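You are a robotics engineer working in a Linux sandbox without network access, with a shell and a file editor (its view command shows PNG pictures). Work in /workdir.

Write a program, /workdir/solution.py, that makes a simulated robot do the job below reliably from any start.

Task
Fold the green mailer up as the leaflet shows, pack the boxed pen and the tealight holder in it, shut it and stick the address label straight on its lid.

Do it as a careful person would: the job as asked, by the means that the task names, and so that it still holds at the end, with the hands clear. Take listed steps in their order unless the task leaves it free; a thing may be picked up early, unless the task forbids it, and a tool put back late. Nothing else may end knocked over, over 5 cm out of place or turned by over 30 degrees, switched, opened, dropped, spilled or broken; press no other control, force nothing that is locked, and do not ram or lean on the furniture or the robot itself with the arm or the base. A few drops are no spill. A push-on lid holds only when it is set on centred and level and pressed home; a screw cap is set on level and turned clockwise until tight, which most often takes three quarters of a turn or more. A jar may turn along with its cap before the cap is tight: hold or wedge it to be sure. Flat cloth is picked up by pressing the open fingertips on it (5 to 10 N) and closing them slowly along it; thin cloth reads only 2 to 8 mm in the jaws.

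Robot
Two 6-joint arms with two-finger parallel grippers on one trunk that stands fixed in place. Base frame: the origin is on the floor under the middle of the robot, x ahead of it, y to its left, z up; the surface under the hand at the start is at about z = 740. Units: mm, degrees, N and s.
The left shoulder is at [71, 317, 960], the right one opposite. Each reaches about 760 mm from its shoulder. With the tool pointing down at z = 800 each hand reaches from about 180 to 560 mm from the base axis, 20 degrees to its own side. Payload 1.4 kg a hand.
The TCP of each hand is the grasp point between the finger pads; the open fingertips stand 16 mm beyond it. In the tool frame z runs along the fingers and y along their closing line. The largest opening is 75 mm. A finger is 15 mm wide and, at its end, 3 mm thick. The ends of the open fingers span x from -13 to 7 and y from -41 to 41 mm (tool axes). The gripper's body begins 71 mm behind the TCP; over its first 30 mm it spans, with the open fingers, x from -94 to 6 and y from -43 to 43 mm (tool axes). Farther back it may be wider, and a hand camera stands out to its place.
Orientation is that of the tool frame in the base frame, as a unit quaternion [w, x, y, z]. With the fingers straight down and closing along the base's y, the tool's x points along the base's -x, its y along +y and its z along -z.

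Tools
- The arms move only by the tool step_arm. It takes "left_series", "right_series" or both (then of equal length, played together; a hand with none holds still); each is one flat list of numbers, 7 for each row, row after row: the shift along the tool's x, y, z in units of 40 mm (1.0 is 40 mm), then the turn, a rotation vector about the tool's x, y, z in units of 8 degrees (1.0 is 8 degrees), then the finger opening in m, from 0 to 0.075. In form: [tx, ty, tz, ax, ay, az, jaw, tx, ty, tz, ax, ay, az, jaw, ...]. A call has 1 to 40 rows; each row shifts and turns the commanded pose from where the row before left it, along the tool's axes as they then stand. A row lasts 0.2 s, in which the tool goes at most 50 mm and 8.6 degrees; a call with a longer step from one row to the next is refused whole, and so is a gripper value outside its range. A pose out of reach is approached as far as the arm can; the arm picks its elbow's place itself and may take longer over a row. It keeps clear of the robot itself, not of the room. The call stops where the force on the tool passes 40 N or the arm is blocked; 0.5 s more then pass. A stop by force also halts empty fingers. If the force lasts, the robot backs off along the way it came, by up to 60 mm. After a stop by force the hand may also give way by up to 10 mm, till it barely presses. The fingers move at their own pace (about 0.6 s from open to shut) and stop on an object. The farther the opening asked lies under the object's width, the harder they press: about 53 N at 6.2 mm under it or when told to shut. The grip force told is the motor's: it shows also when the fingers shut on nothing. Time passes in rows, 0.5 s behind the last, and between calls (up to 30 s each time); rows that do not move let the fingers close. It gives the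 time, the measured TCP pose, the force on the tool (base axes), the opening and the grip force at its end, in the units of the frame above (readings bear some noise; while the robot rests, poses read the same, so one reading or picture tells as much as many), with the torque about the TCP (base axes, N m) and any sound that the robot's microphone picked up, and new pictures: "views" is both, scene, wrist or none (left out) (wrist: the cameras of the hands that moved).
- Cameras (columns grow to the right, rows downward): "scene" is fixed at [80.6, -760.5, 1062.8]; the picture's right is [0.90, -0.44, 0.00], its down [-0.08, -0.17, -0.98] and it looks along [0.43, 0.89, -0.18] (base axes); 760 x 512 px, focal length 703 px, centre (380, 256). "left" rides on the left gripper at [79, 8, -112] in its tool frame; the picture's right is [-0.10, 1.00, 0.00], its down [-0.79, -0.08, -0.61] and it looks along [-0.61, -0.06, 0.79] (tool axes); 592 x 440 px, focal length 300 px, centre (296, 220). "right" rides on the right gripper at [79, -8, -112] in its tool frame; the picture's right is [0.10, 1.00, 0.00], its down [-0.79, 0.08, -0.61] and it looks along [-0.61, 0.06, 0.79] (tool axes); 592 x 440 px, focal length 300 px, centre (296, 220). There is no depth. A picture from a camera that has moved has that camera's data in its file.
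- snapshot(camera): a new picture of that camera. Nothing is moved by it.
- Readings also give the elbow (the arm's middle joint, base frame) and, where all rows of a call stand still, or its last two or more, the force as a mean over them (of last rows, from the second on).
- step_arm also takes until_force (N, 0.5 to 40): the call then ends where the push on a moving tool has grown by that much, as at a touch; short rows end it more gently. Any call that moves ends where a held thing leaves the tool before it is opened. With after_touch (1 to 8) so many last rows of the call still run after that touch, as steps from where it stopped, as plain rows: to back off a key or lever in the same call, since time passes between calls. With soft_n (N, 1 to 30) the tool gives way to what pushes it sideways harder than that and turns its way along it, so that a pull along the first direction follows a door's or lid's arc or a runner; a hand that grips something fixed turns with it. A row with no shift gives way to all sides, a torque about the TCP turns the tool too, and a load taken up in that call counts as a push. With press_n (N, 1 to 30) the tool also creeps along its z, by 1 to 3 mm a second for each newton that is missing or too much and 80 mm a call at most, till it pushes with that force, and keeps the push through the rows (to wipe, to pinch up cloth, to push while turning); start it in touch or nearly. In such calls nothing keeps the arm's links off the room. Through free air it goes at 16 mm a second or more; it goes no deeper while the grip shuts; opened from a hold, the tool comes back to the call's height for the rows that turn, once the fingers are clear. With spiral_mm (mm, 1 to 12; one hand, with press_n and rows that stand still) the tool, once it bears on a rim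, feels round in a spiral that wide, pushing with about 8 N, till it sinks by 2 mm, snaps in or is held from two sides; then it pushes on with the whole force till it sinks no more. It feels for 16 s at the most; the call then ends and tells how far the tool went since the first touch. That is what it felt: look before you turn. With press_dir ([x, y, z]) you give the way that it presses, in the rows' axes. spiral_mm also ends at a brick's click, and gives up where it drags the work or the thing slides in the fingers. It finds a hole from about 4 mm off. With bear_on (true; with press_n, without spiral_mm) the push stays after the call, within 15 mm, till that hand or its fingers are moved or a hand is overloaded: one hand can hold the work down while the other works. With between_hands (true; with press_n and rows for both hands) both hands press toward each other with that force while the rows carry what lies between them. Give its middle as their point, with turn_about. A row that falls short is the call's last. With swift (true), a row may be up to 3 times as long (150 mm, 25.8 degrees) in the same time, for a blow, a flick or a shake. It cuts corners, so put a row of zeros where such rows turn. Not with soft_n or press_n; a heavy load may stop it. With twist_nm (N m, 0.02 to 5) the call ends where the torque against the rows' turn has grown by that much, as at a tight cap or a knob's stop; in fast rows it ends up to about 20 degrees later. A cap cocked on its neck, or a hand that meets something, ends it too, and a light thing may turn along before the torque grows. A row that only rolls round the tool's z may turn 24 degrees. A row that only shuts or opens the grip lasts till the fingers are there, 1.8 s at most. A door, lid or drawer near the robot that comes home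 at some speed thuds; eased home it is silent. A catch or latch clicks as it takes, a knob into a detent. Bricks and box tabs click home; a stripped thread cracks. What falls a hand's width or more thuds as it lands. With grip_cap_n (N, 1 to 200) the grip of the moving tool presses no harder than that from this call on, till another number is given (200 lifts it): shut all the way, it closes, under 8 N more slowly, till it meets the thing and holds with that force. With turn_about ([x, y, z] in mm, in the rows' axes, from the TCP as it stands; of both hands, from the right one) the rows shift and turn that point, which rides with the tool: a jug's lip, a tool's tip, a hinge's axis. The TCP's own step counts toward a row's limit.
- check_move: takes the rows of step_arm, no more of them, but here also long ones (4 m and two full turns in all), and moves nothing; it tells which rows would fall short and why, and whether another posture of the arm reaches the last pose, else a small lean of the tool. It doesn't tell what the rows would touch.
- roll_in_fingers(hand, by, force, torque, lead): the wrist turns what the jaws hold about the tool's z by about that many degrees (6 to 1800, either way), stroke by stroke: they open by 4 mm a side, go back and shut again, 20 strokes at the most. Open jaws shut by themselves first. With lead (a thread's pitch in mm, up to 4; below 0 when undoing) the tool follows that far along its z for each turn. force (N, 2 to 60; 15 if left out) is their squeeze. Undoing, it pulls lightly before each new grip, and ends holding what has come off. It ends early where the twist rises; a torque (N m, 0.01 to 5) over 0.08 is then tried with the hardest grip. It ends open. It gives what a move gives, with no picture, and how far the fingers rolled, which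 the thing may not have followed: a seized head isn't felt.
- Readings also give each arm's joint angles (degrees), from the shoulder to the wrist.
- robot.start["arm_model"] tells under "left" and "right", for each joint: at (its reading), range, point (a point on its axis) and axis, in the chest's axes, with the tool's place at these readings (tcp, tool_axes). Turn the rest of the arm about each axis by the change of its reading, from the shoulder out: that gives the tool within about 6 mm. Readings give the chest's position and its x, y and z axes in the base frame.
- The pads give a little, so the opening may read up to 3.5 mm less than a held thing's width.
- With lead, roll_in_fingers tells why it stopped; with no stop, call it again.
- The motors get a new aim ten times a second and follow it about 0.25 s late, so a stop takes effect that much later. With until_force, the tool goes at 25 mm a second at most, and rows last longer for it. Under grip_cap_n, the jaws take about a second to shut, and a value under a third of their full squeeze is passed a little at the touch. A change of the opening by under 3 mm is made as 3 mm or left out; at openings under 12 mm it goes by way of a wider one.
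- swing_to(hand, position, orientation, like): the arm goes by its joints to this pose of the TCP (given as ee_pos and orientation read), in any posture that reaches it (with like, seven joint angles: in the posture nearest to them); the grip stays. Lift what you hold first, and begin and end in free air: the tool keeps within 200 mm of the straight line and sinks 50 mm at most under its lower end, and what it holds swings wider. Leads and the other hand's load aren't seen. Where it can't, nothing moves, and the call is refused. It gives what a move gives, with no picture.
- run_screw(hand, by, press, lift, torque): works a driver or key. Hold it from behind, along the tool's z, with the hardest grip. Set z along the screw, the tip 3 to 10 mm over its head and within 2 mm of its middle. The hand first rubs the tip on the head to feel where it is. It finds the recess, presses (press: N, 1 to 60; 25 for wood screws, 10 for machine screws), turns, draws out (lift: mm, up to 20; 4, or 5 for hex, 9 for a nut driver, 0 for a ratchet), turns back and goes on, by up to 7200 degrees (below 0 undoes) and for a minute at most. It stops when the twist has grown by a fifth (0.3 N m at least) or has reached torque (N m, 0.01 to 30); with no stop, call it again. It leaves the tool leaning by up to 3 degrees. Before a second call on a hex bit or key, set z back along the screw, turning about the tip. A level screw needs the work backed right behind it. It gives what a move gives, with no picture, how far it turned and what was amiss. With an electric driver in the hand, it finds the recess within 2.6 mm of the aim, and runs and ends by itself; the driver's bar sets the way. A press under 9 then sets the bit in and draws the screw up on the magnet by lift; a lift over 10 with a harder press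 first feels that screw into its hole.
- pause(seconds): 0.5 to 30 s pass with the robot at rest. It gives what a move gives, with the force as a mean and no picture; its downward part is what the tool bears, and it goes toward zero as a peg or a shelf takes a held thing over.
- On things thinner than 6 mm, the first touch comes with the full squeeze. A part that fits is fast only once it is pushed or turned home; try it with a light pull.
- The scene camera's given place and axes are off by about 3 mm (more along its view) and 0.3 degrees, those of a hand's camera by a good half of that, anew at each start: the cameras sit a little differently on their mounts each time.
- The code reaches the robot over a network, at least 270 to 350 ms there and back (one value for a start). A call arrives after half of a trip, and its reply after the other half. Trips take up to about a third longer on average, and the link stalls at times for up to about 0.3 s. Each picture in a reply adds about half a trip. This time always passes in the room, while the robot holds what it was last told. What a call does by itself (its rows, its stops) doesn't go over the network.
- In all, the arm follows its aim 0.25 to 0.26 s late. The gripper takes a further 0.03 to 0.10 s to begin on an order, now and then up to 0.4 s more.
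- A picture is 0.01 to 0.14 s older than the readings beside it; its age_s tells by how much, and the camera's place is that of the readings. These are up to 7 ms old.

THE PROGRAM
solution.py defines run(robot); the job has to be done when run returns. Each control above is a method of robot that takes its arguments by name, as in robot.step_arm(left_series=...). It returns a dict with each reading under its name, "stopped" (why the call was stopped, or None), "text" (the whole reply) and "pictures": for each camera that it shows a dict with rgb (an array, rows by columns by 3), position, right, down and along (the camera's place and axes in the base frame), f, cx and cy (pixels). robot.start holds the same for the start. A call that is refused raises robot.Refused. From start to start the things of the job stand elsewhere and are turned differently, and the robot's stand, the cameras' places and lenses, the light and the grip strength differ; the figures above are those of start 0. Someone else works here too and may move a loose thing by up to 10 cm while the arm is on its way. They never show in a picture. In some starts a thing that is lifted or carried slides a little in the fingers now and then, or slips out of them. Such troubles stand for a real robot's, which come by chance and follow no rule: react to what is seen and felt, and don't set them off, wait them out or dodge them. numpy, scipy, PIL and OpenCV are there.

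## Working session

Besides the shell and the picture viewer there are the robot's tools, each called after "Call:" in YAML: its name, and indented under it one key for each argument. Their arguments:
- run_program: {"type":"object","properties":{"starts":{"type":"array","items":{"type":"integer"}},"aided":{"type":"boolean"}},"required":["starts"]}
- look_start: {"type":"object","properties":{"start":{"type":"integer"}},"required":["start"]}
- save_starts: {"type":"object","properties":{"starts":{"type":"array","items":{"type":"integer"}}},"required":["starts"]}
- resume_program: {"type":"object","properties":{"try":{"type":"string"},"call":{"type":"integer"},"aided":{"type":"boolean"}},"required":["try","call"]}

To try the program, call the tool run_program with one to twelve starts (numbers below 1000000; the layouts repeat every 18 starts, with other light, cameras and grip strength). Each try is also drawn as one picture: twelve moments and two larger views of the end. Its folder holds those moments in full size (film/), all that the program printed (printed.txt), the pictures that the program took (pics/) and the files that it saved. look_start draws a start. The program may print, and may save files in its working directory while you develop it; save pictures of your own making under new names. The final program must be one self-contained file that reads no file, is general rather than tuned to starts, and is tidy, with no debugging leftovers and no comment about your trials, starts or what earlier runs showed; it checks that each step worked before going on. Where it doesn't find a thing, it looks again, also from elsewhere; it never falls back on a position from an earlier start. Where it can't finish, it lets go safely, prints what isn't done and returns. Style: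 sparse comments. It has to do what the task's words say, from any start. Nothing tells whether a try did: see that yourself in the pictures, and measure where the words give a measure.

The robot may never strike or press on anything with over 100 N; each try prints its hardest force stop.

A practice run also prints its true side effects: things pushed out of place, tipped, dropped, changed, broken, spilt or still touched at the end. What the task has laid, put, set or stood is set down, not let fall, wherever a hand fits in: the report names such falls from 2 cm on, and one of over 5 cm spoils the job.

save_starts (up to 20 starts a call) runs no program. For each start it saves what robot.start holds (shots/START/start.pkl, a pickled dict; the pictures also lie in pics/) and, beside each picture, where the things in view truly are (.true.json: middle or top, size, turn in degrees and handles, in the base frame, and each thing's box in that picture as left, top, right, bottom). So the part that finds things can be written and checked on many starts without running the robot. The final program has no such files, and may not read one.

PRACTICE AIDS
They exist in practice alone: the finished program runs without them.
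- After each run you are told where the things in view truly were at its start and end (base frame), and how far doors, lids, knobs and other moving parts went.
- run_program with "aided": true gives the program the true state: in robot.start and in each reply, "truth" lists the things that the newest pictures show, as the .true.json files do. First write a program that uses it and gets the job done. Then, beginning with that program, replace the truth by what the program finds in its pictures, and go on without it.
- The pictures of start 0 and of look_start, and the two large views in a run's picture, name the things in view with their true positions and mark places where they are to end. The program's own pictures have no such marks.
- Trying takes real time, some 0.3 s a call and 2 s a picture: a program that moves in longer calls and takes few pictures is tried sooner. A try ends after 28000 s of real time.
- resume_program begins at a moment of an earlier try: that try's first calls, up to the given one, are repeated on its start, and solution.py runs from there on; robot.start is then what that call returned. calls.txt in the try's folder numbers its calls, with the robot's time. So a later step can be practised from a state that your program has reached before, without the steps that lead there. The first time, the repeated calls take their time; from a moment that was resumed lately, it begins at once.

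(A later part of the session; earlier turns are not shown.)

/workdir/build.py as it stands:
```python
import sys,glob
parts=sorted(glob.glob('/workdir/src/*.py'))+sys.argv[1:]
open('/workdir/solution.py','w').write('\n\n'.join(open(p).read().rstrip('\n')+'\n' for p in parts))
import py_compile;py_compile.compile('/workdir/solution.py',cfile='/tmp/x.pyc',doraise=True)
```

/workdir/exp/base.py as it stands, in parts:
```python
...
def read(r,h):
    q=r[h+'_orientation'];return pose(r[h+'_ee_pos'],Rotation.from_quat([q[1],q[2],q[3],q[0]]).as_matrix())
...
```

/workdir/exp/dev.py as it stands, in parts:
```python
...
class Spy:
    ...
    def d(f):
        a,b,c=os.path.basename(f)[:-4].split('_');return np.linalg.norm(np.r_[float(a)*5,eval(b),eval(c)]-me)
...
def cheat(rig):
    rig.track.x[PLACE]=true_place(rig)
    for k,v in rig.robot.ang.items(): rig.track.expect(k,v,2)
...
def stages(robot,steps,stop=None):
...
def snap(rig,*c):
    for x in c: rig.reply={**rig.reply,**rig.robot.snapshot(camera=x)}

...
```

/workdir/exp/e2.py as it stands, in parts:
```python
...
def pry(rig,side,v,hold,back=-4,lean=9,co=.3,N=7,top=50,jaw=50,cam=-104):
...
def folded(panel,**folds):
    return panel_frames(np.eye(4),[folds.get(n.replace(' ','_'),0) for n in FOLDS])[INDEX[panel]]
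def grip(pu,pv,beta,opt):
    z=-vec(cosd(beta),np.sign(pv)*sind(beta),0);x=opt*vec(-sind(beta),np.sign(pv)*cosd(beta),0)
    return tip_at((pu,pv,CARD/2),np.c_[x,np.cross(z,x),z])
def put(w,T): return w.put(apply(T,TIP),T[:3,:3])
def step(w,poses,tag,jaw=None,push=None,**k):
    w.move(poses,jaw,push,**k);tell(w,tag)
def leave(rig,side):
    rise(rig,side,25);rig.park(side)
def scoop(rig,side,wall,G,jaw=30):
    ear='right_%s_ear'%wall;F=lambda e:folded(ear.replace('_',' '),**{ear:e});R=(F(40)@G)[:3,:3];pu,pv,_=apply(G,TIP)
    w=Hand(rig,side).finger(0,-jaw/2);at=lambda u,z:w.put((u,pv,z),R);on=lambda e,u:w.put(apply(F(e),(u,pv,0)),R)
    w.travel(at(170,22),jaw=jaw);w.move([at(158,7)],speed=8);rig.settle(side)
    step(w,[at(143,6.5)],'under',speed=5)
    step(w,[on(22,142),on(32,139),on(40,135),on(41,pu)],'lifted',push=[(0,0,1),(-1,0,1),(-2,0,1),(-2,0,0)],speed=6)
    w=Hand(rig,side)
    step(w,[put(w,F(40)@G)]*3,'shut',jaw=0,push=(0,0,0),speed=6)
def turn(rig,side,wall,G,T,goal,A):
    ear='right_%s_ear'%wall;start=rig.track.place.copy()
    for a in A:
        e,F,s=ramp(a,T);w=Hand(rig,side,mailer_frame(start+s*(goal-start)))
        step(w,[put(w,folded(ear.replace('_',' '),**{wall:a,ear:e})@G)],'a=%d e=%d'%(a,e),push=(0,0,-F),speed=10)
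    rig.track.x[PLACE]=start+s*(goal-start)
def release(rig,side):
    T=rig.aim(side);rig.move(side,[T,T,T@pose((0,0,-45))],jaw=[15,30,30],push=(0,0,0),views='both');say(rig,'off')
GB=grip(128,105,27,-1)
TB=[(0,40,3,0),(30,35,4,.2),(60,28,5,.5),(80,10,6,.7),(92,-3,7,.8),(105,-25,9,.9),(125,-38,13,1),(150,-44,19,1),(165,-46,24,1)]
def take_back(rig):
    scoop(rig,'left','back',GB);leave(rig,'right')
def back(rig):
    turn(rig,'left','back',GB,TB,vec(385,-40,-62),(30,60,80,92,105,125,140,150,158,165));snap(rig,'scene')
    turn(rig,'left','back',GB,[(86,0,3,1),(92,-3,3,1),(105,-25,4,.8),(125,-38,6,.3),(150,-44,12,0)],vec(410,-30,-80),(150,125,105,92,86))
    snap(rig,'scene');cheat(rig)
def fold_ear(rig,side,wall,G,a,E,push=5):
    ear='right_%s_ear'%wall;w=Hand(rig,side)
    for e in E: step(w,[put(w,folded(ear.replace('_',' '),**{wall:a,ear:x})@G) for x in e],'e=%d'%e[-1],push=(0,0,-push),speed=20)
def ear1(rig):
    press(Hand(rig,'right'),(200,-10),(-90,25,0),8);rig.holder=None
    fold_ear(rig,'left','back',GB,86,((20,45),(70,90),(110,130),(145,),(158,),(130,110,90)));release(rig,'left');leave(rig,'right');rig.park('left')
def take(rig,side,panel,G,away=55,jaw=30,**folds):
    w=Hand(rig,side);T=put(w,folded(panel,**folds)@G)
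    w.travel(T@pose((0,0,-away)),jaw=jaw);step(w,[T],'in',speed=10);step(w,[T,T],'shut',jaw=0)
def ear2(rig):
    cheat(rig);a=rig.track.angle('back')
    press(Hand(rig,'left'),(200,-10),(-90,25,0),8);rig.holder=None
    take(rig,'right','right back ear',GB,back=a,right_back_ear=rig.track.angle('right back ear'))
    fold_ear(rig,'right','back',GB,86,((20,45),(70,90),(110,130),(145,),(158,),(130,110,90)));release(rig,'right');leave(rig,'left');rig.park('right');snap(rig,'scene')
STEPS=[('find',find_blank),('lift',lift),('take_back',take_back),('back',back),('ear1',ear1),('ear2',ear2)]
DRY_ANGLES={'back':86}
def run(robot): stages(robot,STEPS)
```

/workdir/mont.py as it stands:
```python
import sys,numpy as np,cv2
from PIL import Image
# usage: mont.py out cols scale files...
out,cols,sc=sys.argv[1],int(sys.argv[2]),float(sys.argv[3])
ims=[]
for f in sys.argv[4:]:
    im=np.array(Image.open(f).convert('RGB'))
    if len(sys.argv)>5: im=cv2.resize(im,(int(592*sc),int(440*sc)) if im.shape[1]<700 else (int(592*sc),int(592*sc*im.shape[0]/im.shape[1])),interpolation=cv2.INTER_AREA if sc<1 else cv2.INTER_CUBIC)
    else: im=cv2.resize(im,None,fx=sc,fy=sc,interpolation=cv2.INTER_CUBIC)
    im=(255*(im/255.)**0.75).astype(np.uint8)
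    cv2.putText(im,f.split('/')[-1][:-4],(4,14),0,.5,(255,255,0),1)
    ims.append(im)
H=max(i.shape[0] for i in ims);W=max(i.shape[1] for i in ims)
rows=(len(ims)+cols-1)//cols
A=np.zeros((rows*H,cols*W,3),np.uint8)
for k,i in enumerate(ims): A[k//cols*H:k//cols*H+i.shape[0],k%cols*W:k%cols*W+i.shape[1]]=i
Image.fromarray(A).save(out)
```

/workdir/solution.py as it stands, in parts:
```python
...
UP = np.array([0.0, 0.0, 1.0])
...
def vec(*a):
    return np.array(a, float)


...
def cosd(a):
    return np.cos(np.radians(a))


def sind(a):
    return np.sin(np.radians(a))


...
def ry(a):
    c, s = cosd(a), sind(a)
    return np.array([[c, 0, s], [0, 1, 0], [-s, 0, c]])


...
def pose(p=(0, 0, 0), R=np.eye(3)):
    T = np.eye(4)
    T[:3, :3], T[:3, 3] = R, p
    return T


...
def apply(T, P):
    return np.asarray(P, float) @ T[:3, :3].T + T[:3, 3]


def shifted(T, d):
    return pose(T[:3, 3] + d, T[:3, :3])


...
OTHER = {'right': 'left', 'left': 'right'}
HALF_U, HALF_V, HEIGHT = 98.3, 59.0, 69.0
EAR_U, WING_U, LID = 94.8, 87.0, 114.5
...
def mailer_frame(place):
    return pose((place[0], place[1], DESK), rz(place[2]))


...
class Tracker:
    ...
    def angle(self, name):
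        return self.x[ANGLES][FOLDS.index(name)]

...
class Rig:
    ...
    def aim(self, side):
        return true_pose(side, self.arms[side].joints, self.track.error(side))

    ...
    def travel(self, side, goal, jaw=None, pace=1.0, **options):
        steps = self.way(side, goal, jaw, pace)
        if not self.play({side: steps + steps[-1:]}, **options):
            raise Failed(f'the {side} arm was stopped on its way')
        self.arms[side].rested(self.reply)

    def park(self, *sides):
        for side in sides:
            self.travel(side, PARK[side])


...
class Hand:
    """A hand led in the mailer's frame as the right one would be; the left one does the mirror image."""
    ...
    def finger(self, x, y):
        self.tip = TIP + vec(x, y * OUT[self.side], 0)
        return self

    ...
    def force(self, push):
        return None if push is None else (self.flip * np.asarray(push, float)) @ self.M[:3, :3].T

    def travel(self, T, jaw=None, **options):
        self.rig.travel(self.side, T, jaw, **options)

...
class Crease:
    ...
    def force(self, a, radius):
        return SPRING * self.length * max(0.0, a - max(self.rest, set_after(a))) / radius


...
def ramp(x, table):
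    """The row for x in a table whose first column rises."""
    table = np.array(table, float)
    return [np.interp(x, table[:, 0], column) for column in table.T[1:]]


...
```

```bash
cd /workdir && python3 - <<'E'
s=open('exp/e2.py').read()
i=s.index('def back(rig)')
s=s[:i]+'''def back(rig):
    turn(rig,'left','back',GB,TB,vec(385,-40,-62),(30,60,80,92,105,125,140,150,158,165));snap(rig,'scene')
    turn(rig,'left','back',GB,[(86,0,3,1),(92,-3,3,1),(105,-25,4,.8),(125,-38,6,.3),(150,-44,12,0)],vec(425,-20,-75),(150,125,105,92,86))
    release(rig,'left');snap(rig,'scene');cheat(rig)
GF=grip(128,-105,38,1)
TF=[(0,40,3,0),(30,26,4,.2),(60,20,5,.5),(80,8,6,.7),(92,-3,7,.8),(105,-10,9,.9),(125,-12,13,1)]
def take_front(rig):
    cheat(rig);pry(rig,'right',-86,(-90,25,-5),back=-4);scoop(rig,'right','front',GF);leave(rig,'left')
def front(rig):
    turn(rig,'right','front',GF,TF,vec(410,-10,-80),(30,60,80,92,105,125));snap(rig,'scene')
    turn(rig,'right','front',GF,[(68,0,1,1),(92,-3,3,.6),(105,-10,5,.3),(125,-12,8,0)],vec(410,-10,-85),(105,92,68))
    release(rig,'right');snap(rig,'scene');cheat(rig);rig.park('right')
def take(rig,side,panel,G,away=55,jaw=30,**folds):
    w=Hand(rig,side);T=put(w,folded(panel,**folds)@G)
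    w.travel(T@pose((0,0,-away)),jaw=jaw);step(w,[T],'in',speed=10);step(w,[T,T],'shut',jaw=0)
GH=grip(45,-108,48,-1)
def held(rig,side,a,lift=0,tilt=0,place=None):
    return put(Hand(rig,side,None if place is None else mailer_frame(place)),pose((0,0,lift),ry(tilt))@folded('front',front=a)@GH)
def hold(rig,side):
    cheat(rig);take(rig,side,'front',GH,front=rig.track.angle('front'))
    step(Hand(rig,side),[held(rig,side,85)],'upright',push=(0,0,-10));rig.holder=side;cheat(rig)
def push_ear(rig,side,wall,top=125,r=42):
    s=1 if wall=='back' else -1;w=Hand(rig,side);e0=rig.track.angle('%s %s ear'%(side,wall));a=rig.track.angle(wall);ear='right_%s_ear'%wall
    def at(e,r=r,gap=5):
        F=folded(ear.replace('_',' '),**{wall:a,ear:e});out,back=ramp(e,[(0,38,0),(90,40,-10 if s>0 else -5),(125,40,-12 if s>0 else -5)])
        return w.at(apply(F,(EAR_U+r,s*(HALF_V+35),-gap)),-170,out,back),F[:3,2]*3.7*min(max(e-e0,0),.4*e+9+max(-e0,0)*.4)/r
    w.travel(shifted(at(e0,r,16)[0],UP*45+w.force((25,0,0))),jaw=0);step(w,[at(e0,r,16)[0]],'behind',speed=12)
    for E in ((e0,15,30,45),(60,75,90),(105,top)): step(w,[at(e)[0] for e in E],'e=%d'%E[-1],push=[at(e)[1] for e in E])
    E=(100,75,55);step(w,[at(e)[0] for e in E]+[shifted(at(50,r,12)[0],UP*45+w.force((35,0,0)))],'off',push=(0,0,0),speed=16);cheat(rig)
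def ears(rig,side):
    push_ear(rig,side,'back');push_ear(rig,side,'front');snap(rig,'scene')
ROLL=[(0,0,0,50,8,0,0),(1,15,8,48,12,-.5,1.5),(2,30,15,45,20,-1.5,1.5),(3,45,22,42,30,-2.5,1),(4,60,30,38,40,-3,0),(5,75,42,33,52,-3.5,-1.5),(6,87,58,28,60,-4.5,-3),(7,90,78,22,0,-5,-4),(8,90,100,18,0,-5,-4.5),
      (9,90,120,13,0,-4,-4),(10,90,140,8,0,-3,-3.5),(11,90,160,3,0,-2,-2),(12,90,180,0,0,0,0)]
def roll_pose(w,k,r=48,dz=0,du=0):
    phi,psi,lean,jaw,fu,fz=ramp(k,ROLL);d=lambda a:vec(cosd(a),0,sind(a))
    p=vec(HALF_U+du,-15,1.3+dz)+69.1*d(phi)+6.6*d(phi+psi/2)+r*d(phi+psi)-2.8*d(phi+psi+90)
    if k>=7: jaw=(99.6-1.5-p[0])/cosd(lean)
    return w.finger(0,jaw/2+1.5).at(p,-90,lean,-18),jaw if k<12 else 0,vec(fu,0,fz)
def under(rig,side):
    o=OTHER[side];h=Hand(rig,o);w=Hand(rig,side);rest=66
    w.travel(roll_pose(w,0,dz=25,du=50)[0],jaw=8)
    rig.holder=None;step(h,[held(rig,o,rest),held(rig,o,rest+3,22,5)],'lifted',push=(0,0,0));snap(rig,'scene')
    step(w,[roll_pose(w,0,dz=18,du=45)[0],roll_pose(w,0,dz=18)[0]],'under',speed=10)
    step(h,[held(rig,o,rest),held(rig,o,78)],'down',push=[(0,0,0),(0,0,-12)]);rig.holder=o;cheat(rig)
def roll(rig,side):
    o=OTHER[side];w=Hand(rig,side)
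    for K in ((1,2),(3,4),(5,),(6,),(7,),(8,),(9,),(10,),(11,),(12,12)):
        P,J,F=zip(*[roll_pose(w,k) for k in K]);step(w,P,'k=%d'%K[-1],jaw=J,push=F)
        if K[-1]==6: step(Hand(rig,o),[held(rig,o,90)],'upright') if not setattr(rig,'holder',None) else 0;rig.holder=o
        if K[-1] in (7,10,12): snap(rig,'scene')
    T=rig.aim(side);w=Hand(rig,side);step(w,[T,T,shifted(T,UP*80)],'off',jaw=[15,30,30],push=(0,0,0));snap(rig,'scene')
STEPS=[('find',find_blank),('lift',lift),('take_back',take_back),('back',back),('take_front',take_front),('front',front),
       ('hold',lambda r:hold(r,'right')),('ears',lambda r:ears(r,'left')),('under',lambda r:under(r,'left')),('roll',lambda r:roll(r,'left'))]
DRY_ANGLES={'back':86,'front':0}
def run(robot): stages(robot,STEPS)
'''
open('exp/e2.py','w').write(s)
E
python3 build.py exp/dev.py exp/e2.py && python3 dry.py take_back 384,-3,-75; sed -i "s/^DRY_ANGLES=.*/DRY_ANGLES={'back':86,'front':66}/" solution.py;  python3 dry.py hold 410,-10,-85
```

```text
(384, -3, -75) take_back 8 (16s); back 16 (31s); take_front 23 (51s); front 22 (24s); hold FAILED the right arm does not reach there @take:1105
(410, -10, -85) hold 21 (10s); ears 9 (40s); under 25 (13s); roll 36 (28s)
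```

```bash
cd /workdir && python3 build.py exp/dev.py exp/e2.py
```

```text
(no output)
```

Call:
resume_program:
  try: "039_start3"
  call: 28
  aided: true

```text
start 3: the program ran to its end; ended at 136 s after 20 calls; force stops 0; side effects: ml box front is still touched; picture: runs/040_start3/film.png
truly, at the start (base frame, mm): green mailer middle [384.0, -3.0, 741.0], turned -75.0 degrees; boxed pen middle [456.0, 402.0, 758.0], turned -58.0 degrees; green mailer inside top [387.0, -2.0, 743.0], turned -75.0 degrees; tealight holder middle [388.0, 339.0, 759.0], turned -60.0 degrees; address label middle [360.0, -433.0, 815.0], turned -111.0 degrees; green mailer right front ear middle [326.0, -144.0, 741.0], turned to -0.0 degrees (shut 90.0, open 0.0); green mailer front wall middle [294.0, -27.0, 741.0], turned to 0.0 degrees (shut 90.0, open 0.0); green mailer right outer wall middle [418.0, -131.0, 741.0], turned to -0.0 degrees (shut 90.0, open 0.0); green mailer left inner wall middle [330.0, 198.0, 741.0], turned to 0.0 degrees (shut 90.0, open 0.0); green mailer left wall top middle [339.0, 162.0, 741.0], turned to 0.0 degrees (shut 90.0, open 0.0); green mailer right wall top middle [428.0, -168.0, 741.0], turned to 0.0 degrees (shut 90.0, open 0.0); green mailer left outer wall middle [349.0, 126.0, 741.0], turned to -0.0 degrees (shut 90.0, open 0.0); green mailer right inner wall middle [437.0, -204.0, 741.0], turned to 0.0 degrees (shut 90.0, open 0.0); green mailer left back ear middle [441.0, 138.0, 741.0], turned to 0.0 degrees (shut 90.0, open 0.0); green mailer left front ear middle [263.0, 91.0, 741.0], turned to -0.0 degrees (shut 90.0, open 0.0); green mailer right back ear middle [504.0, -96.0, 741.0], turned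 to 0.0 degrees (shut 90.0, open 0.0)
truly, at the end (base frame, mm): green mailer middle [473.0, -24.0, 742.0], turned -44.0 degrees; boxed pen middle [456.0, 402.0, 758.0], turned -58.0 degrees; green mailer inside top [476.0, -21.0, 743.0], turned -44.0 degrees; tealight holder middle [388.0, 339.0, 759.0], turned -60.0 degrees; address label middle [360.0, -433.0, 815.0], turned -111.0 degrees; green mailer left front ear middle [322.0, -7.0, 742.0], turned to 1.3 degrees (shut 90.0, open 0.0); green mailer front wall middle [409.0, -91.0, 741.0], turned to 0.0 degrees (shut 90.0, open 0.0); green mailer left outer wall middle [377.0, 68.0, 742.0], turned to 0.3 degrees (shut 90.0, open 0.0); green mailer left wall top middle [349.0, 94.0, 742.0], turned to 1.0 degrees (shut 90.0, open 0.0); green mailer left inner wall middle [322.0, 120.0, 743.0], turned to 1.1 degrees (shut 90.0, open 0.0); green mailer back wall middle [518.0, 24.0, 776.0], turned to 79.7 degrees (shut 90.0, open 0.0); green mailer left back ear middle [436.0, 112.0, 773.0], turned to -17.3 degrees (shut 90.0, open 0.0); green mailer right front ear middle [498.0, -174.0, 742.0], turned to 0.0 degrees (shut 90.0, open 0.0); green mailer left lid wing middle [447.0, 112.0, 866.0], turned to 1.5 degrees (shut 90.0, open 0.0); green mailer lid middle [529.0, 35.0, 866.0], turned to 1.0 degrees (shut 90.0, open 0.0); green mailer right outer wall middle [570.0, -115.0, 742.0], turned to 0.3 degrees (shut 90.0, open 0.0)
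truly, parts that move: green mailer right front ear turns from 90 (shut) to 0 (open) degrees: -0 at the start, -0 to -0 on the way, 0 at the end; green mailer front wall turns from 90 (shut) to 0 (open) degrees: 0 at the start, 0 to 0.6 on the way, 0 at the end; green mailer right outer wall turns from 90 (shut) to 0 (open) degrees: -0 at the start, -0 to 0.3 on the way, 0.3 at the end; green mailer left inner wall turns from 90 (shut) to 0 (open) degrees: 0 at the start, 0 to 2.4 on the way, 1.1 at the end; green mailer left wall top turns from 90 (shut) to 0 (open) degrees: 0 at the start, 0 to 2.7 on the way, 1 at the end; green mailer right wall top turns from 90 (shut) to 0 (open) degrees: 0 at the start, 0 to 0 on the way, -0 at the end; green mailer left outer wall turns from 90 (shut) to 0 (open) degrees: -0 at the start, -0 to 10.2 on the way, 0.3 at the end; green mailer right inner wall turns from 90 (shut) to 0 (open) degrees: 0 at the start, 0 to 0 on the way, -0 at the end
 a=125 e=-38 aim [-95.9   4.6  50.7] got [-95.9  -2.   46.9] F [-2.1 -0.3  8.1] gap 1.9 dM [-21.5 -40.4   8.3] Lbe=-33 back=124
35 a=140 e=-41 aim [-91.9  -6.2  47.8] got [-92.2 -13.2  43. ] F [-4.9 -0.4 11.7] gap 2.2 dM [-19.5 -43.4   9.3] Lbe=-37 back=139
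36 a=150 e=-44 aim [-89.3 -13.1  44.3] got [-89.6 -17.1  40.2] F [-2.8  3.2 11.3] gap 2.2 dM [-18.5 -46.4   9.3] Lbe=-37 back=145
37 a=158 e=-45 aim [-87.6 -18.3  40.3] got [-88.9 -18.8  38. ] F [-3.3  1.1 13.5] gap 2.2 dM [-20.5 -47.4   8.3] Lbe=-36 back=149
38 a=165 e=-46 aim [-86.3 -22.5  36.3] got [-90.5 -20.   35.2] F [-3.   4.6 17.1] gap 2.6 dM [-22.5 -50.4   6.3] tilt 3 z 747.0 Lo=3 Lbe=-39 Lfe=3 Lw=3 back=152 lid=3
40 a=150 e=-44 aim [-118.7   30.7   44.3] got [-120.6   33.2   40.7] F [-1.  -2.3  3.5] gap 1.9 dM [-33.9 -10.3 -14. ] Lbe=-33 Lw=3 back=142 lid=3
41 a=125 e=-38 aim [-117.    70.9   50.7] got [-121.8   61.    43.1] F [ 0.3 -4.   3.6] gap 1.9 dM [-41.9  -0.3 -21. ] tilt 5 z 750.0 Lo=5 Lbe=-25 Lfe=4 Lw=6 back=116 lid=5
42 a=105 e=-25 aim [-111.   118.    49.4] got [-118.5  104.5   40.8] F [-1.5 -7.   1.8] gap 1.9 dM [  4.1   6.7 -13. ] tilt 12 z 766.0 Lo=10 Lbe=-24 Lfe=6 Lw=6 back=97 lid=5
43 a=92 e=-3 aim [-110.3  131.1   47.3] got [-115.9  122.7   42. ] F [-0.5  2.9  0.9] gap 1.9 dM [72.1  6.7 10. ] tilt 13 z 771.0 Li=2 Lt=2 Lo=7 Lbe=-24 Lfe=3 Lw=6 back=84 lid=5
44 a=86 e=0 aim [-109.6  134.1   47.2] got [-114.1  126.9   42. ] F [-1.   0.2  1.1] gap 1.9 dM [90.1  8.7 17. ] tilt 10 z 766.0 Li=2 Lt=2 Lo=4 Lbe=-27 Lw=5 back=77 lid=4
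45 off dM [55.1 -5.3 31. ] Lbe=-17 back=79
== back done: call 46 t 125
  ~^^^^^
  File "solution.py", line 1098, in take_front
    cheat(rig);pry(rig,'right',-86,(-90,25,-5),back=-4);scoop(rig,'right','front',GF);leave(rig,'left')
               ~~~^^^^^^^^^^^^^^^^^^^^^^^^^^^^^^^^^^^^^
  File "solution.py", line 1033, in pry
    w.travel(w.at((165,v,30),*S),jaw=jaw,views='both');refit(rig)
    ~~~~~~~~^^^^^^^^^^^^^^^^^^^^^^^^^^^^^^^^^^^^^^^^^^
  File "solution.py", line 826, in travel
    self.rig.travel(self.side, T, jaw, **options)
    ~~~~~~~~~~~~~~~^^^^^^^^^^^^^^^^^^^^^^^^^^^^^^
  File "solution.py", line 791, in travel
    steps = self.way(side, goal, jaw, pace)
  File "solution.py", line 782, in way
    postures, steps = self.route(side, goal, jaw), []
                      ~~~~~~~~~~^^^^^^^^^^^^^^^^^
  File "solution.py", line 745, in route
    raise Failed(f'the {side} arm does not reach there')
<run_path>.Failed: the right arm does not reach there
```

```bash
cd /workdir && ls runs/040_start3/pics | head -20; python3 mont.py tmp/o.png 2 1 runs/040_start3/pics/*scene.png
```

```text
057_scene.json
057_scene.png
064_left.json
064_left.png
064_scene.json
064_scene.png
065_scene.json
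065_scene.png
```

View /workdir/tmp/o.png

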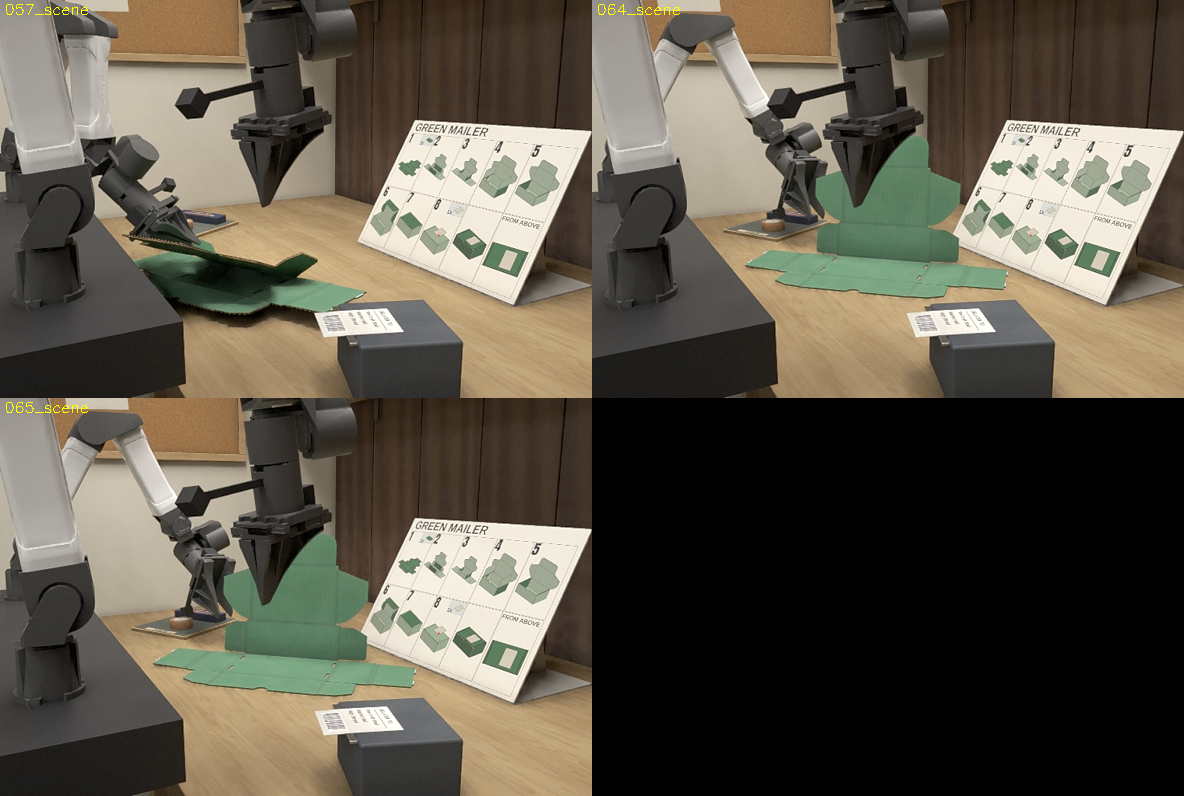

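```bash
cd /workdir && python3 - <<'E'
s=open('exp/e2.py').read()
i=s.index("    turn(rig,'left','back',GB,TB");j=s.index('GF=')
s=s[:i]+'''    turn(rig,'left','back',GB,TB,vec(385,-40,-65),(30,60,80,92,105,125,140,150))
    turn(rig,'left','back',GB,[(79,0,0,1),(92,-3,1,1),(105,-20,2,1),(125,-34,5,1)],vec(385,-40,-65),(125,105,92,79))
    turn(rig,'left','back',GB,[(79,0,0,1),(80,0,0,1)],vec(425,-20,-72),(79,))
    release(rig,'left');cheat(rig)
'''+s[j:]
s=s.replace("(150,-44,19,1),(165,-46,24,1)","(150,-44,17,1)")
open('exp/e2.py','w').write(s)
E
python3 build.py exp/dev.py exp/e2.py
```

```text
(no output)
```

Call:
resume_program:
  try: "039_start3"
  call: 28
  aided: true

```text
start 3: the program ran to its end; ended at 257 s after 79 calls; force stops 0; side effects: ml box front is still touched; picture: runs/041_start3/film.png
truly, at the start (base frame, mm): green mailer middle [384.0, -3.0, 741.0], turned -75.0 degrees; boxed pen middle [456.0, 402.0, 758.0], turned -58.0 degrees; green mailer inside top [387.0, -2.0, 743.0], turned -75.0 degrees; tealight holder middle [388.0, 339.0, 759.0], turned -60.0 degrees; address label middle [360.0, -433.0, 815.0], turned -111.0 degrees; green mailer right front ear middle [326.0, -144.0, 741.0], turned to -0.0 degrees (shut 90.0, open 0.0); green mailer front wall middle [294.0, -27.0, 741.0], turned to 0.0 degrees (shut 90.0, open 0.0); green mailer right outer wall middle [418.0, -131.0, 741.0], turned to -0.0 degrees (shut 90.0, open 0.0); green mailer left inner wall middle [330.0, 198.0, 741.0], turned to 0.0 degrees (shut 90.0, open 0.0); green mailer left wall top middle [339.0, 162.0, 741.0], turned to 0.0 degrees (shut 90.0, open 0.0); green mailer right wall top middle [428.0, -168.0, 741.0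], turned to 0.0 degrees (shut 90.0, open 0.0); green mailer left outer wall middle [349.0, 126.0, 741.0], turned to -0.0 degrees (shut 90.0, open 0.0); green mailer right inner wall middle [437.0, -204.0, 741.0], turned to 0.0 degrees (shut 90.0, open 0.0); green mailer left back ear middle [441.0, 138.0, 741.0], turned to 0.0 degrees (shut 90.0, open 0.0); green mailer left front ear middle [263.0, 91.0, 741.0], turned to -0.0 degrees (shut 90.0, open 0.0); green mailer right back ear middle [504.0, -96.0, 741.0], turned to 0.0 degrees (shut 90.0, open 0.0)
truly, at the end (base frame, mm): green mailer middle [413.0, 0.0, 743.0], turned -83.0 degrees; boxed pen middle [454.0, 398.0, 758.0], turned -56.0 degrees; green mailer inside top [417.0, 0.0, 745.0], turned -83.0 degrees; tealight holder middle [389.0, 333.0, 759.0], turned -58.0 degrees; address label middle [360.0, -433.0, 815.0], turned -111.0 degrees; green mailer left inner wall middle [399.0, 117.0, 824.0], turned to 63.4 degrees (shut 90.0, open 0.0); green mailer front wall middle [353.0, -8.0, 777.0], turned to 89.1 degrees (shut 90.0, open 0.0); green mailer right front ear middle [368.0, -128.0, 774.0], turned to 1.1 degrees (shut 90.0, open 0.0); green mailer left front ear middle [369.0, 92.0, 778.0], turned to 85.7 degrees (shut 90.0, open 0.0); green mailer left wall top middle [396.0, 143.0, 800.0], turned to 29.8 degrees (shut 90.0, open 0.0); green mailer left outer wall middle [399.0, 120.0, 771.0], turned to 48.3 degrees (shut 90.0, open 0.0); green mailer left back ear middle [454.0, 111.0, 785.0], turned to 64.4 degrees (shut 90.0, open 0.0); green mailer right outer wall middle [428.0, -132.0, 742.0], turned to 1.6 degrees (shut 90.0, open 0.0); green mailer right wall top middle [432.0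, -170.0, 742.0], turned to 1.2 degrees (shut 90.0, open 0.0); green mailer left lid wing middle [518.0, 123.0, 856.0], turned to 1.2 degrees (shut 90.0, open 0.0); green mailer back wall middle [488.0, 8.0, 774.0], turned to 61.6 degrees (shut 90.0, open 0.0)
truly, parts that move: green mailer right front ear turns from 90 (shut) to 0 (open) degrees: -0 at the start, -10 to 39 on the way, 1.1 at the end; green mailer front wall turns from 90 (shut) to 0 (open) degrees: 0 at the start, 0 to 121.9 on the way, 89.1 at the end; green mailer right outer wall turns from 90 (shut) to 0 (open) degrees: -0 at the start, -0 to 2.5 on the way, 1.6 at the end; green mailer left inner wall turns from 90 (shut) to 0 (open) degrees: 0 at the start, -0.1 to 110.8 on the way, 63.4 at the end; green mailer left wall top turns from 90 (shut) to 0 (open) degrees: 0 at the start, -0.1 to 58.6 on the way, 29.8 at the end; green mailer right wall top turns from 90 (shut) to 0 (open) degrees: 0 at the start, 0 to 1.2 on the way, 1.2 at the end; green mailer left outer wall turns from 90 (shut) to 0 (open) degrees: -0 at the start, -0 to 93.8 on the way, 48.3 at the end; green mailer right inner wall turns from 90 (shut) to 0 (open) degrees: 0 at the start, 0 to 0.8 on the way, 0.8 at the end
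9] got [ 50.5 -75.4  64.9] F [-1.4  0.9 -2.3] gap 2.6 dM [ 2. -1.  0.] tilt 7 z 757.0 front=63 Ro=2 Lbe=62 Lfe=73 Rbe=-4 back=60
89 under aim [-222.   -15.    16.5] got [-222.6  -16.1   17.3] F [-1.8  1.9 -1.5] gap 8.1 dM [ 2. -2.  0.] tilt 7 z 758.0 front=62 Ro=2 Lbe=62 Lfe=73 Rbe=-4 back=60
90 down aim [ 45.  -69.2  49.2] got [ 46.9 -70.4  48.1] F [ 3.5 -8.3 13.3] gap 2.6 dM [ 2. -1.  0.] front=77 Li=4 Lt=4 Lo=8 Lbe=62 Lfe=73 Rbe=-4 back=60
== under done: call 90 t 232
91 k=2 aim [-199.3  -15.    71.8] got [-198.7  -15.3   74.1] F [-3.3  4.8 -3.1] gap 19.6 dM [1. 0. 0.] front=77 Li=9 Lt=9 Lo=28 Lbe=62 Lfe=73 Rbe=-4 back=60
92 k=4 aim [-137.4  -15.   115.5] got [-134.1  -15.6  118.9] F [-2.5 -0.1  2.7] gap 40.3 dM [1. 0. 0.] front=77 Li=7 Lt=8 Lo=65 Lbe=75 Lfe=82 Rbe=-4 back=59
93 k=5 aim [-96.2 -15.  118.6] got [-90.7 -17.4 119.9] F [-0.3  4.9  0.5] gap 52.2 dM [1. 0. 0.] front=77 Li=6 Lt=7 Lo=88 Lbe=88 Lfe=89 Rbe=-4 back=59
94 k=6 aim [-61.3 -15.  106.1] got [-58.4 -18.8 104.9] F [-3.9 -6.1  1. ] gap 59.6 dM [1. 0. 0.] front=77 Li=14 Lt=30 Lo=93 Lbe=99 Lfe=107 Rbe=-4 back=59
95 upright aim [ 45.  -59.   50.3] got [ 43.9 -60.7  50.6] F [ 3.1 -3.6 10.4] gap 2.6 dM [1. 0. 0.] front=89 Li=13 Lt=37 Lo=90 Lbe=93 Lfe=90 Rbe=-4 back=59
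96 k=7 aim [-47.8 -15.   88.2] got [-44.3 -19.8  87.5] F [-4.9 -1.1  1.9] gap 53.6 dM [1. 0. 0.] front=89 Li=17 Lt=58 Lo=90 Lbe=97 Lfe=90 Rbe=-4 back=59
98 k=8 aim [-45.5 -15.   69.1] got [-42.8 -19.3  75.5] F [-4.  -2.9  4.5] gap 53.6 dM [1. 0. 0.] front=89 Li=40 Lt=52 Lo=90 Lbe=96 Lfe=90 Rbe=-4 back=59
99 k=9 aim [-49.6 -15.   52.1] got [-46.7 -18.   61.1] F [-3.  -1.7  6.9] gap 49.6 dM [1. 0. 0.] front=90 Li=80 Lt=32 Lo=90 Lbe=93 Lfe=90 Rbe=-4 back=60
100 k=10 aim [-59.1 -15.   37.7] got [-57.2 -16.3  52.5] F [-7.2 -4.6 13.3] gap 38.1 dM [1. 0. 0.] front=90 Li=102 Lt=25 Lo=89 Lbe=90 Lfe=89 Rbe=-4 back=60
102 k=11 aim [-72.8 -15.   27.4] got [-66.1 -15.5  49.7] F [-5.1 -1.7 12.4] gap 32.9 dM [1. 0. 0.] front=90 Li=109 Lt=23 Lo=89 Lbe=89 Lfe=89 Rbe=-4 back=60
103 k=12 aim [-88.9 -15.   22.4] got [-74.9 -15.   48.3] F [-5.1 -2.8 12.9] gap 32.6 dM [1. 0. 0.] front=90 Li=110 Lt=23 Lo=89 Lbe=90 Lfe=89 Rbe=-4 back=61
   ! 105 stopped in row 9 (left hand): the held thing left the tool; the comman FL [-0.3, 0.6, -1.0] FR [-0.1, 1.0, 0.5]
106 off aim [-95.  -15.  102.4] got [-95.5 -14.6 102.8] F [-5.6 -5.   0.4] gap 29.2 dM [ 0. 11.  2.] tilt 1 z 743.0 front=89 Li=63 Lt=29 Lo=48 Lbe=64 Lfe=85 Rbe=-4 back=61
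== roll done: call 107 t 256
```

```bash
cd /workdir && cut -c1-210 runs/041_start3/printed.txt | sed 's/  */ /g' | head -70
```

```text
resume 95.4_[46 off 0.2
29 a=30 e=35 aim [-118.5 81.7 40.8] got [-121. 72.5 38.5] F [-0.6 5.2 2. ] gap 1.9 dM [-11.5 -6.4 3.3] Lbe=35 back=26
30 a=60 e=28 aim [-113.2 49.3 48.9] got [-115.7 42.4 46.9] F [-0.7 4.6 0.5] gap 1.9 dM [-12.5 -17.4 5.3] tilt 1 z 744.0 Lbe=29 back=57
31 a=80 e=10 aim [-110.9 33.9 47.6] got [-113.3 30.7 45.6] F [0. 1.7 7.5] gap 1.9 dM [-15.5 -21.4 2.3] tilt 1 z 744.0 Lbe=15 back=79
32 a=92 e=-3 aim [-108.5 27.7 47.3] got [-110.8 26.9 44.9] F [-1. 0.6 5.1] gap 1.9 dM [-17.5 -23.4 1.3] Lbe=5 back=91
33 a=105 e=-25 aim [-103.1 25.7 49.4] got [-103.7 21. 46. ] F [-0.8 -0.5 3.2] gap 1.9 dM [-22.5 -32.4 3.3] Lbe=-18 back=103
34 a=125 e=-38 aim [-94.6 11.3 50.7] got [-94.7 4.6 46.6] F [-5. -2.1 10.2] gap 1.9 dM [-22.5 -40.4 5.3] Lbe=-32 back=124
35 a=140 e=-41 aim [-91.3 0.3 47.8] got [-91.4 -6.1 43.8] F [-4.4 -0.2 11.5] gap 2.2 dM [-20.5 -42.4 6.3] Lbe=-37 back=139
36 a=150 e=-44 aim [-89. -6.6 44.3] got [-89.9 -10.7 40.6] F [-5. 0.3 14.1] gap 2.2 dM [-19.5 -44.4 6.3] Lbe=-38 back=145
37 a=125 e=-34 aim [-122.3 47.8 49.6] got [-122.5 44.6 46.4] F [-0.5 -3.1 0.5] gap 1.9 dM [-17.9 -4.3 -7. ] Lbe=-27 back=123
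38 a=105 e=-20 aim [-126. 58.1 48.7] got [-127.8 54.3 45.4] F [-0.5 -1.3 2.8] gap 1.9 dM [-14.9 -2.3 -5. ] tilt 2 z 744.0 Lbe=-15 Lw=5 back=103
39 a=92 e=-3 aim [-128. 59.1 47.3] got [-131.2 55.2 43.5] F [-1.9 -0.5 2.8] gap 1.9 dM [18.1 -1.3 11. ] tilt 3 z 747.0 Lo=3 Lbe=-13 Lfe=2 Lw=7 back=90
40 a=79 e=0 aim [-128. 67.8 46.5] got [-129.7 66.6 44.3] F [-0.2 -4.1 2.6] gap 1.9 dM [33.1 -1.3 17. ] Lbe=-16 Lw=4 back=78
41 a=79 e=0 aim [-120. 127.6 46.5] got [-120.9 125.2 45.2] F [-0.5 -5.7 1.3] gap 1.9 dM [69.1 13.7 9. ] tilt 1 z 743.0 Lbe=-15 Lw=4 back=77
42 off dM [29.1 -8.3 17. ] Lbe=-13 back=73
== back done: call 42 t 123
 est-true [ 2.4 -0.1 -0.5] 
46 pushed aim [148. -86. 0.] got [146.2 -86.9 -0.2] F [ 6.2 -0.9 2.3] gap 50.0 dM [-2.4 0.1 0.5] Lbe=-13 Rbe=-6 back=73
47 top aim [128.9 -86. 41.6] got [136.9 -86.9 33.5] F [ 3.8 0.3 -0.6] gap 50.0 dM [-2.4 0.1 0.5] Rfe=38 Lbe=-13 Rbe=-6 back=73
 est-true [ 2.6 -0.7 -0.5] 
48 off aim [164.7 -85.6 29.9] got [164.9 -86. 29.6] F [-4.2 -9.7 0.4] gap 49.6 dM [-2.6 0.7 0.5] Rfe=14 Lbe=-13 Rbe=-6 back=73
51 under aim [ 143. -105. 6.5] got [ 143.4 -104. 7.1] F [ 2.9 1.8 -1.6] gap 29.6 dM [-2.6 0.7 0.5] Rfe=14 Lbe=-13 Rbe=-6 back=73
52 lifted aim [ 120.7 -105. 22.1] got [ 120.1 -104. 21.7] F [ 1.9 -0.4 -1.4] gap 29.6 dM [-2.6 0.7 0.5] Rfe=36 Lbe=-13 Rbe=-6 back=73
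53 shut aim [ 120.2 -105. 22.6] got [ 119.4 -104.7 24.6] F [-2.9 -1. 0.4] gap 1.9 dM [-1.6 0.7 0.5] Rfe=39 Lbe=-13 Rbe=-6 back=73
== take_front done: call 55 t 161
56 a=30 e=26 aim [ 108. -107.3 36.9] got [112.7 -97.8 39.3] F [-2.4 -2.5 3.3] gap 1.9 dM [ 2.4 6.7 -4.5] tilt 2 z 744.0 Rfe=25 front=22 Lbe=-13 Rbe=-6 back=71
57 a=60 e=20 aim [ 87. -110.7 46.8] got [ 91.4 -101.6 45.6] F [-1.4 -1. 2.2] gap 2.2 dM [-10.6 11.7 -11.5] Rfe=19 front=54 Lbe=-13 Rbe=-6 back=69
58 a=80 e=8 aim [ 74.5 -116.2 47.4] got [ 78.3 -108.6 46.8] F [1.6 3.5 1.5] gap 1.9 dM [-22.6 16.7 -15.5] Rfe=6 front=75 Lbe=-13 Rbe=-6 back=69
59 a=92 e=-3 aim [ 67.4 -120.2 47.3] got [ 71.2 -113.3 46.6] F [3. 3. 1.8] gap 1.9 dM [-25.6 18.7 -18.5] Rfe=-3 front=87 Lbe=-13 Rbe=-6 back=69
60 a=105 e=-10 aim [ 61. -120.9 47.2] got [ 65. -114.7 45.4] F [1.8 1.8 3.9] gap 1.9 dM [-28.6 18.7 -21.5] tilt 1 z 743.0 Rfe=-10 front=101 Lbe=-13 Rbe=-6 back=69
61 a=125 e=-12 aim [ 58.4 -114.6 42.9] got [ 62.3 -106.6 40.8] F [-1. -1.3 7.2] gap 1.9 dM [-25.6 20.7 -26.5] tilt 1 z 743.0 Rfe=-10 front=121 Lbe=-13 Rbe=-6 back=69
63 a=105 e=-10 aim [126.1 -56. 47.2] got [125. -54.7 46.6] F [ 0.7 2. -1.3] gap 1.9 dM [12.1 -1.3 -6. ] Rfe=-4 front=103 Lbe=-13 Rbe=-6 back=69
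64 a=92 e=-3 aim [124.7 -65.7 47.3] got [124.1 -64.7 47. ] F [ 1.8 3.9 -2.7] gap 1.9 dM [ 9.1 -2.3 -6. ] front=90 Lbe=-13 Rbe=-6 back=68
65 a=68 e=0 aim [120.9 -87.1 44. ] got [122.4 -85.7 44.2] F [1.1 1.4 2.8] gap 1.9 dM [ 4.1 -2.3 -5. ] front=66 Lbe=-13 Rbe=-6 back=68
66 off dM [ 4.1 -2.3 0. ] front=63 Lbe=-13 Rbe=-6 back=68
== front done: call 68 t 186
70 in aim [ 45. -80.7 45.2] got [ 45.8 -80.9 45.3] F [ 2.1 -0.7 -0.2] gap 30.3 dM [0. 0. 0.] front=63 Lbe=-13 Rbe=-6 back=68
71 shut aim [ 45. -80.7 45.2] got [ 44.9 -78.8 46.4] F [ 0.2 -0.3 1.5] gap 2.6 dM [3. 1. 0.] tilt 1 z 742.0 front=62 Lbe=-13 Rbe=-6 back=68
72 upright aim [ 45. -63.3 50.1] got [ 44.9 -62.9 49.4] F [ 0.9 -1.4 12.3] gap 2.6 dM [3. 1. 0.] front=84 Lbe=-13 Rbe=-6 back=68
== hold done: call 72 t 196
74 behind aim [-131.5 96.9 23.8] got [-131.3 96.1 23.8] F [-0.6 -6.2 2.9] gap 0.0 dM [0. 0. 0.] front=84 Lbe=-8 Rbe=-6 back=68
75 e=45 aim [-129. 48.6 43.2] got [-127.5 47.3 41.5] F [-1. 4. -2.4] gap 0.0 dM [-1. 0. 1.] tilt 1 z 743.0 front=85 Lbe=38 Rbe=-6 back=79
76 e=90 aim [-101.1 33.1 49.4] got [-94.5 30. 52.2] F [-1.2 1.7 -1.7] gap 0.0 dM [-1. 0. 1.] front=84 Lbe=94 Rbe=-6 back=73
77 e=125 aim [-75.9 36.8 48. ] got [-68.3 44.3 57.5] F [-1.3 1.1 0.5] gap 0.0 dM [0. 0. 0.] front=84 Lbe=123 Rbe=-6 back=59
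78 off aim [-167. 50.1 87.6] got [-167.8 50.6 87.1] F [ 2.8 -5.7 0.3] gap 0.0 dM [0. 0. 0.] front=84 Lbe=62 Rbe=-6 back=59
80 behind aim [-137.2 -78.9 34.5] got [-137.6 -80. 34.6] F [-1.2 -1.4 3. ] gap 0.0 dM [0. 0. 0.] front=84 Lbe=62 Rbe=-6 back=59
81 e=45 aim [-129. -37.4 38.7] got [-128.9 -39. 39.9] F [-1.9 -3.1 0. ] gap 0.0 dM [1. 0. 0.] front=84 Lbe=62 Lfe=34 Rbe=-6 back=59
82 e=90 aim [-101.1 -20.8 40.4] got [-96.5 -21.8 42.2] F [-0.5 -3.9 1.8] gap 0.0 dM [1. 0. 0.] front=84 Lbe=62 Lfe=92 Rbe=-6 back=59
83 e=125 aim [-75.9 -24.7 40. ] got [-70.6 -35.9 39.1] F [-1.8 1.5 2.2] gap 0.0 dM [1. 0. 0.] front=84 Lbe=62 Lfe=143 Rbe=-6 back=59
84 off aim [-167. -39. 83.5] got [-167.1 -38.6 83.8] F [ 1. -0.5 -3.2] gap 0.0 dM [1. 0. 0.] front=84 Lbe=62 Lfe=73 Rbe=-6 back=59
== ears done: call 85 t 221
87 lifted aim [ 48.9 -76.6 64.9] got [ 50.5 -75.4 64.9] F [-1.4 0.9 -2.3] gap 2.6 dM [ 2. -1. 0.] tilt 7 z 757.0 front=63 Ro=2 Lbe=62 Lfe=73 Rbe=-4 back=60
89 under aim [-222. -15. 16.5] got [-222.6 -16.1 17.3] F [-1.8 1.9 -1.5] gap 8.1 dM [ 2. -2. 0.] tilt 7 z 758.0 front=62 Ro=2 Lbe=62 Lfe=73 Rbe=-4 back=60
90 down aim [ 45. -69.2 49.2] got [ 46.9 -70.4 48.1] F [ 3.5 -8.3 13.3] gap 2.6 dM [ 2. -1. 0.] front=77 Li=4 Lt=4 Lo=8 Lbe=62 Lfe=73 Rbe=-4 back=60
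== under done: call 90 t 232
91 k=2 aim [-199.3 -15. 71.8] got [-198.7 -15.3 74.1] F [-3.3 4.8 -3.1] gap 19.6 dM [1. 0. 0.] front=77 Li=9 Lt=9 Lo=28 Lbe=62 Lfe=73 Rbe=-4 back=60
92 k=4 aim [-137.4 -15. 115.5] got [-134.1 -15.6 118.9] F [-2.5 -0.1 2.7] gap 40.3 dM [1. 0. 0.] front=77 Li=7 Lt=8 Lo=65 Lbe=75 Lfe=82 Rbe=-4 back=59
93 k=5 aim [-96.2 -15. 118.6] got [-90.7 -17.4 119.9] F [-0.3 4.9 0.5] gap 52.2 dM [1. 0. 0.] front=77 Li=6 Lt=7 Lo=88 Lbe=88 Lfe=89 Rbe=-4 back=59
94 k=6 aim [-61.3 -15. 106.1] got [-58.4 -18.8 104.9] F [-3.9 -6.1 1. ] gap 59.6 dM [1. 0. 0.] front=77 Li=14 Lt=30 Lo=93 Lbe=99 Lfe=107 Rbe=-4 back=59
95 upright aim [ 45. -59. 50.3] got [ 43.9 -60.7 50.6] F [ 3.1 -3.6 10.4] gap 2.6 dM [1. 0. 0.] front=89 Li=13 Lt=37 Lo=90 Lbe=93 Lfe=90 Rbe=-4 back=59
96 k=7 aim [-47.8 -15. 88.2] got [-44.3 -19.8 87.5] F [-4.9 -1.1 1.9] gap 53.6 dM [1. 0. 0.] front=89 Li=17 Lt=58 Lo=90 Lbe=97 Lfe=90 Rbe=-4 back=59
98 k=8 aim [-45.5 -15. 69.1] got [-42.8 -19.3 75.5] F [-4. -2.9 4.5] gap 53.6 dM [1. 0. 0.] front=89 Li=40 Lt=52 Lo=90 Lbe=96 Lfe=90 Rbe=-4 back=59
99 k=9 aim [-49.6 -15. 52.1] got [-46.7 -18. 61.1] F [-3. -1.7 6.9] gap 49.6 dM [1. 0. 0.] front=90 Li=80 Lt=32 Lo=90 Lbe=93 Lfe=90 Rbe=-4 back=60
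100 k=10 aim [-59.1 -15. 37.7] got [-57.2 -16.3 52.5] F [-7.2 -4.6 13.3] gap 38.1 dM [1. 0. 0.] front=90 Li=102 Lt=25 Lo=89 Lbe=90 Lfe=89 Rbe=-4 back=60
102 k=11 aim [-72.8 -15. 27.4] got [-66.1 -15.5 49.7] F [-5.1 -1.7 12.4] gap 32.9 dM [1. 0. 0.] front=90 Li=109 Lt=23 Lo=89 Lbe=89 Lfe=89 Rbe=-4 back=60
103 k=12 aim [-88.9 -15. 22.4] got [-74.9 -15. 48.3] F [-5.1 -2.8 12.9] gap 32.6 dM [1. 0. 0.] front=90 Li=110 Lt=23 Lo=89 Lbe=90 Lfe=89 Rbe=-4 back=61
 ! 105 stopped in row 9 (left hand): the held thing left the tool; the comman FL [-0.3, 0.6, -1.0] FR [-0.1, 1.0, 0.5]
106 off aim [-95. -15. 102.4] got [-95.5 -14.6 102.8] F [-5.6 -5. 0.4] gap 29.2 dM [ 0. 11. 2.] tilt 1 z 743.0 front=89 Li=63 Lt=29 Lo=48 Lbe=64 Lfe=85 Rbe=-4 back=61
== roll done: call 107 t 256
```

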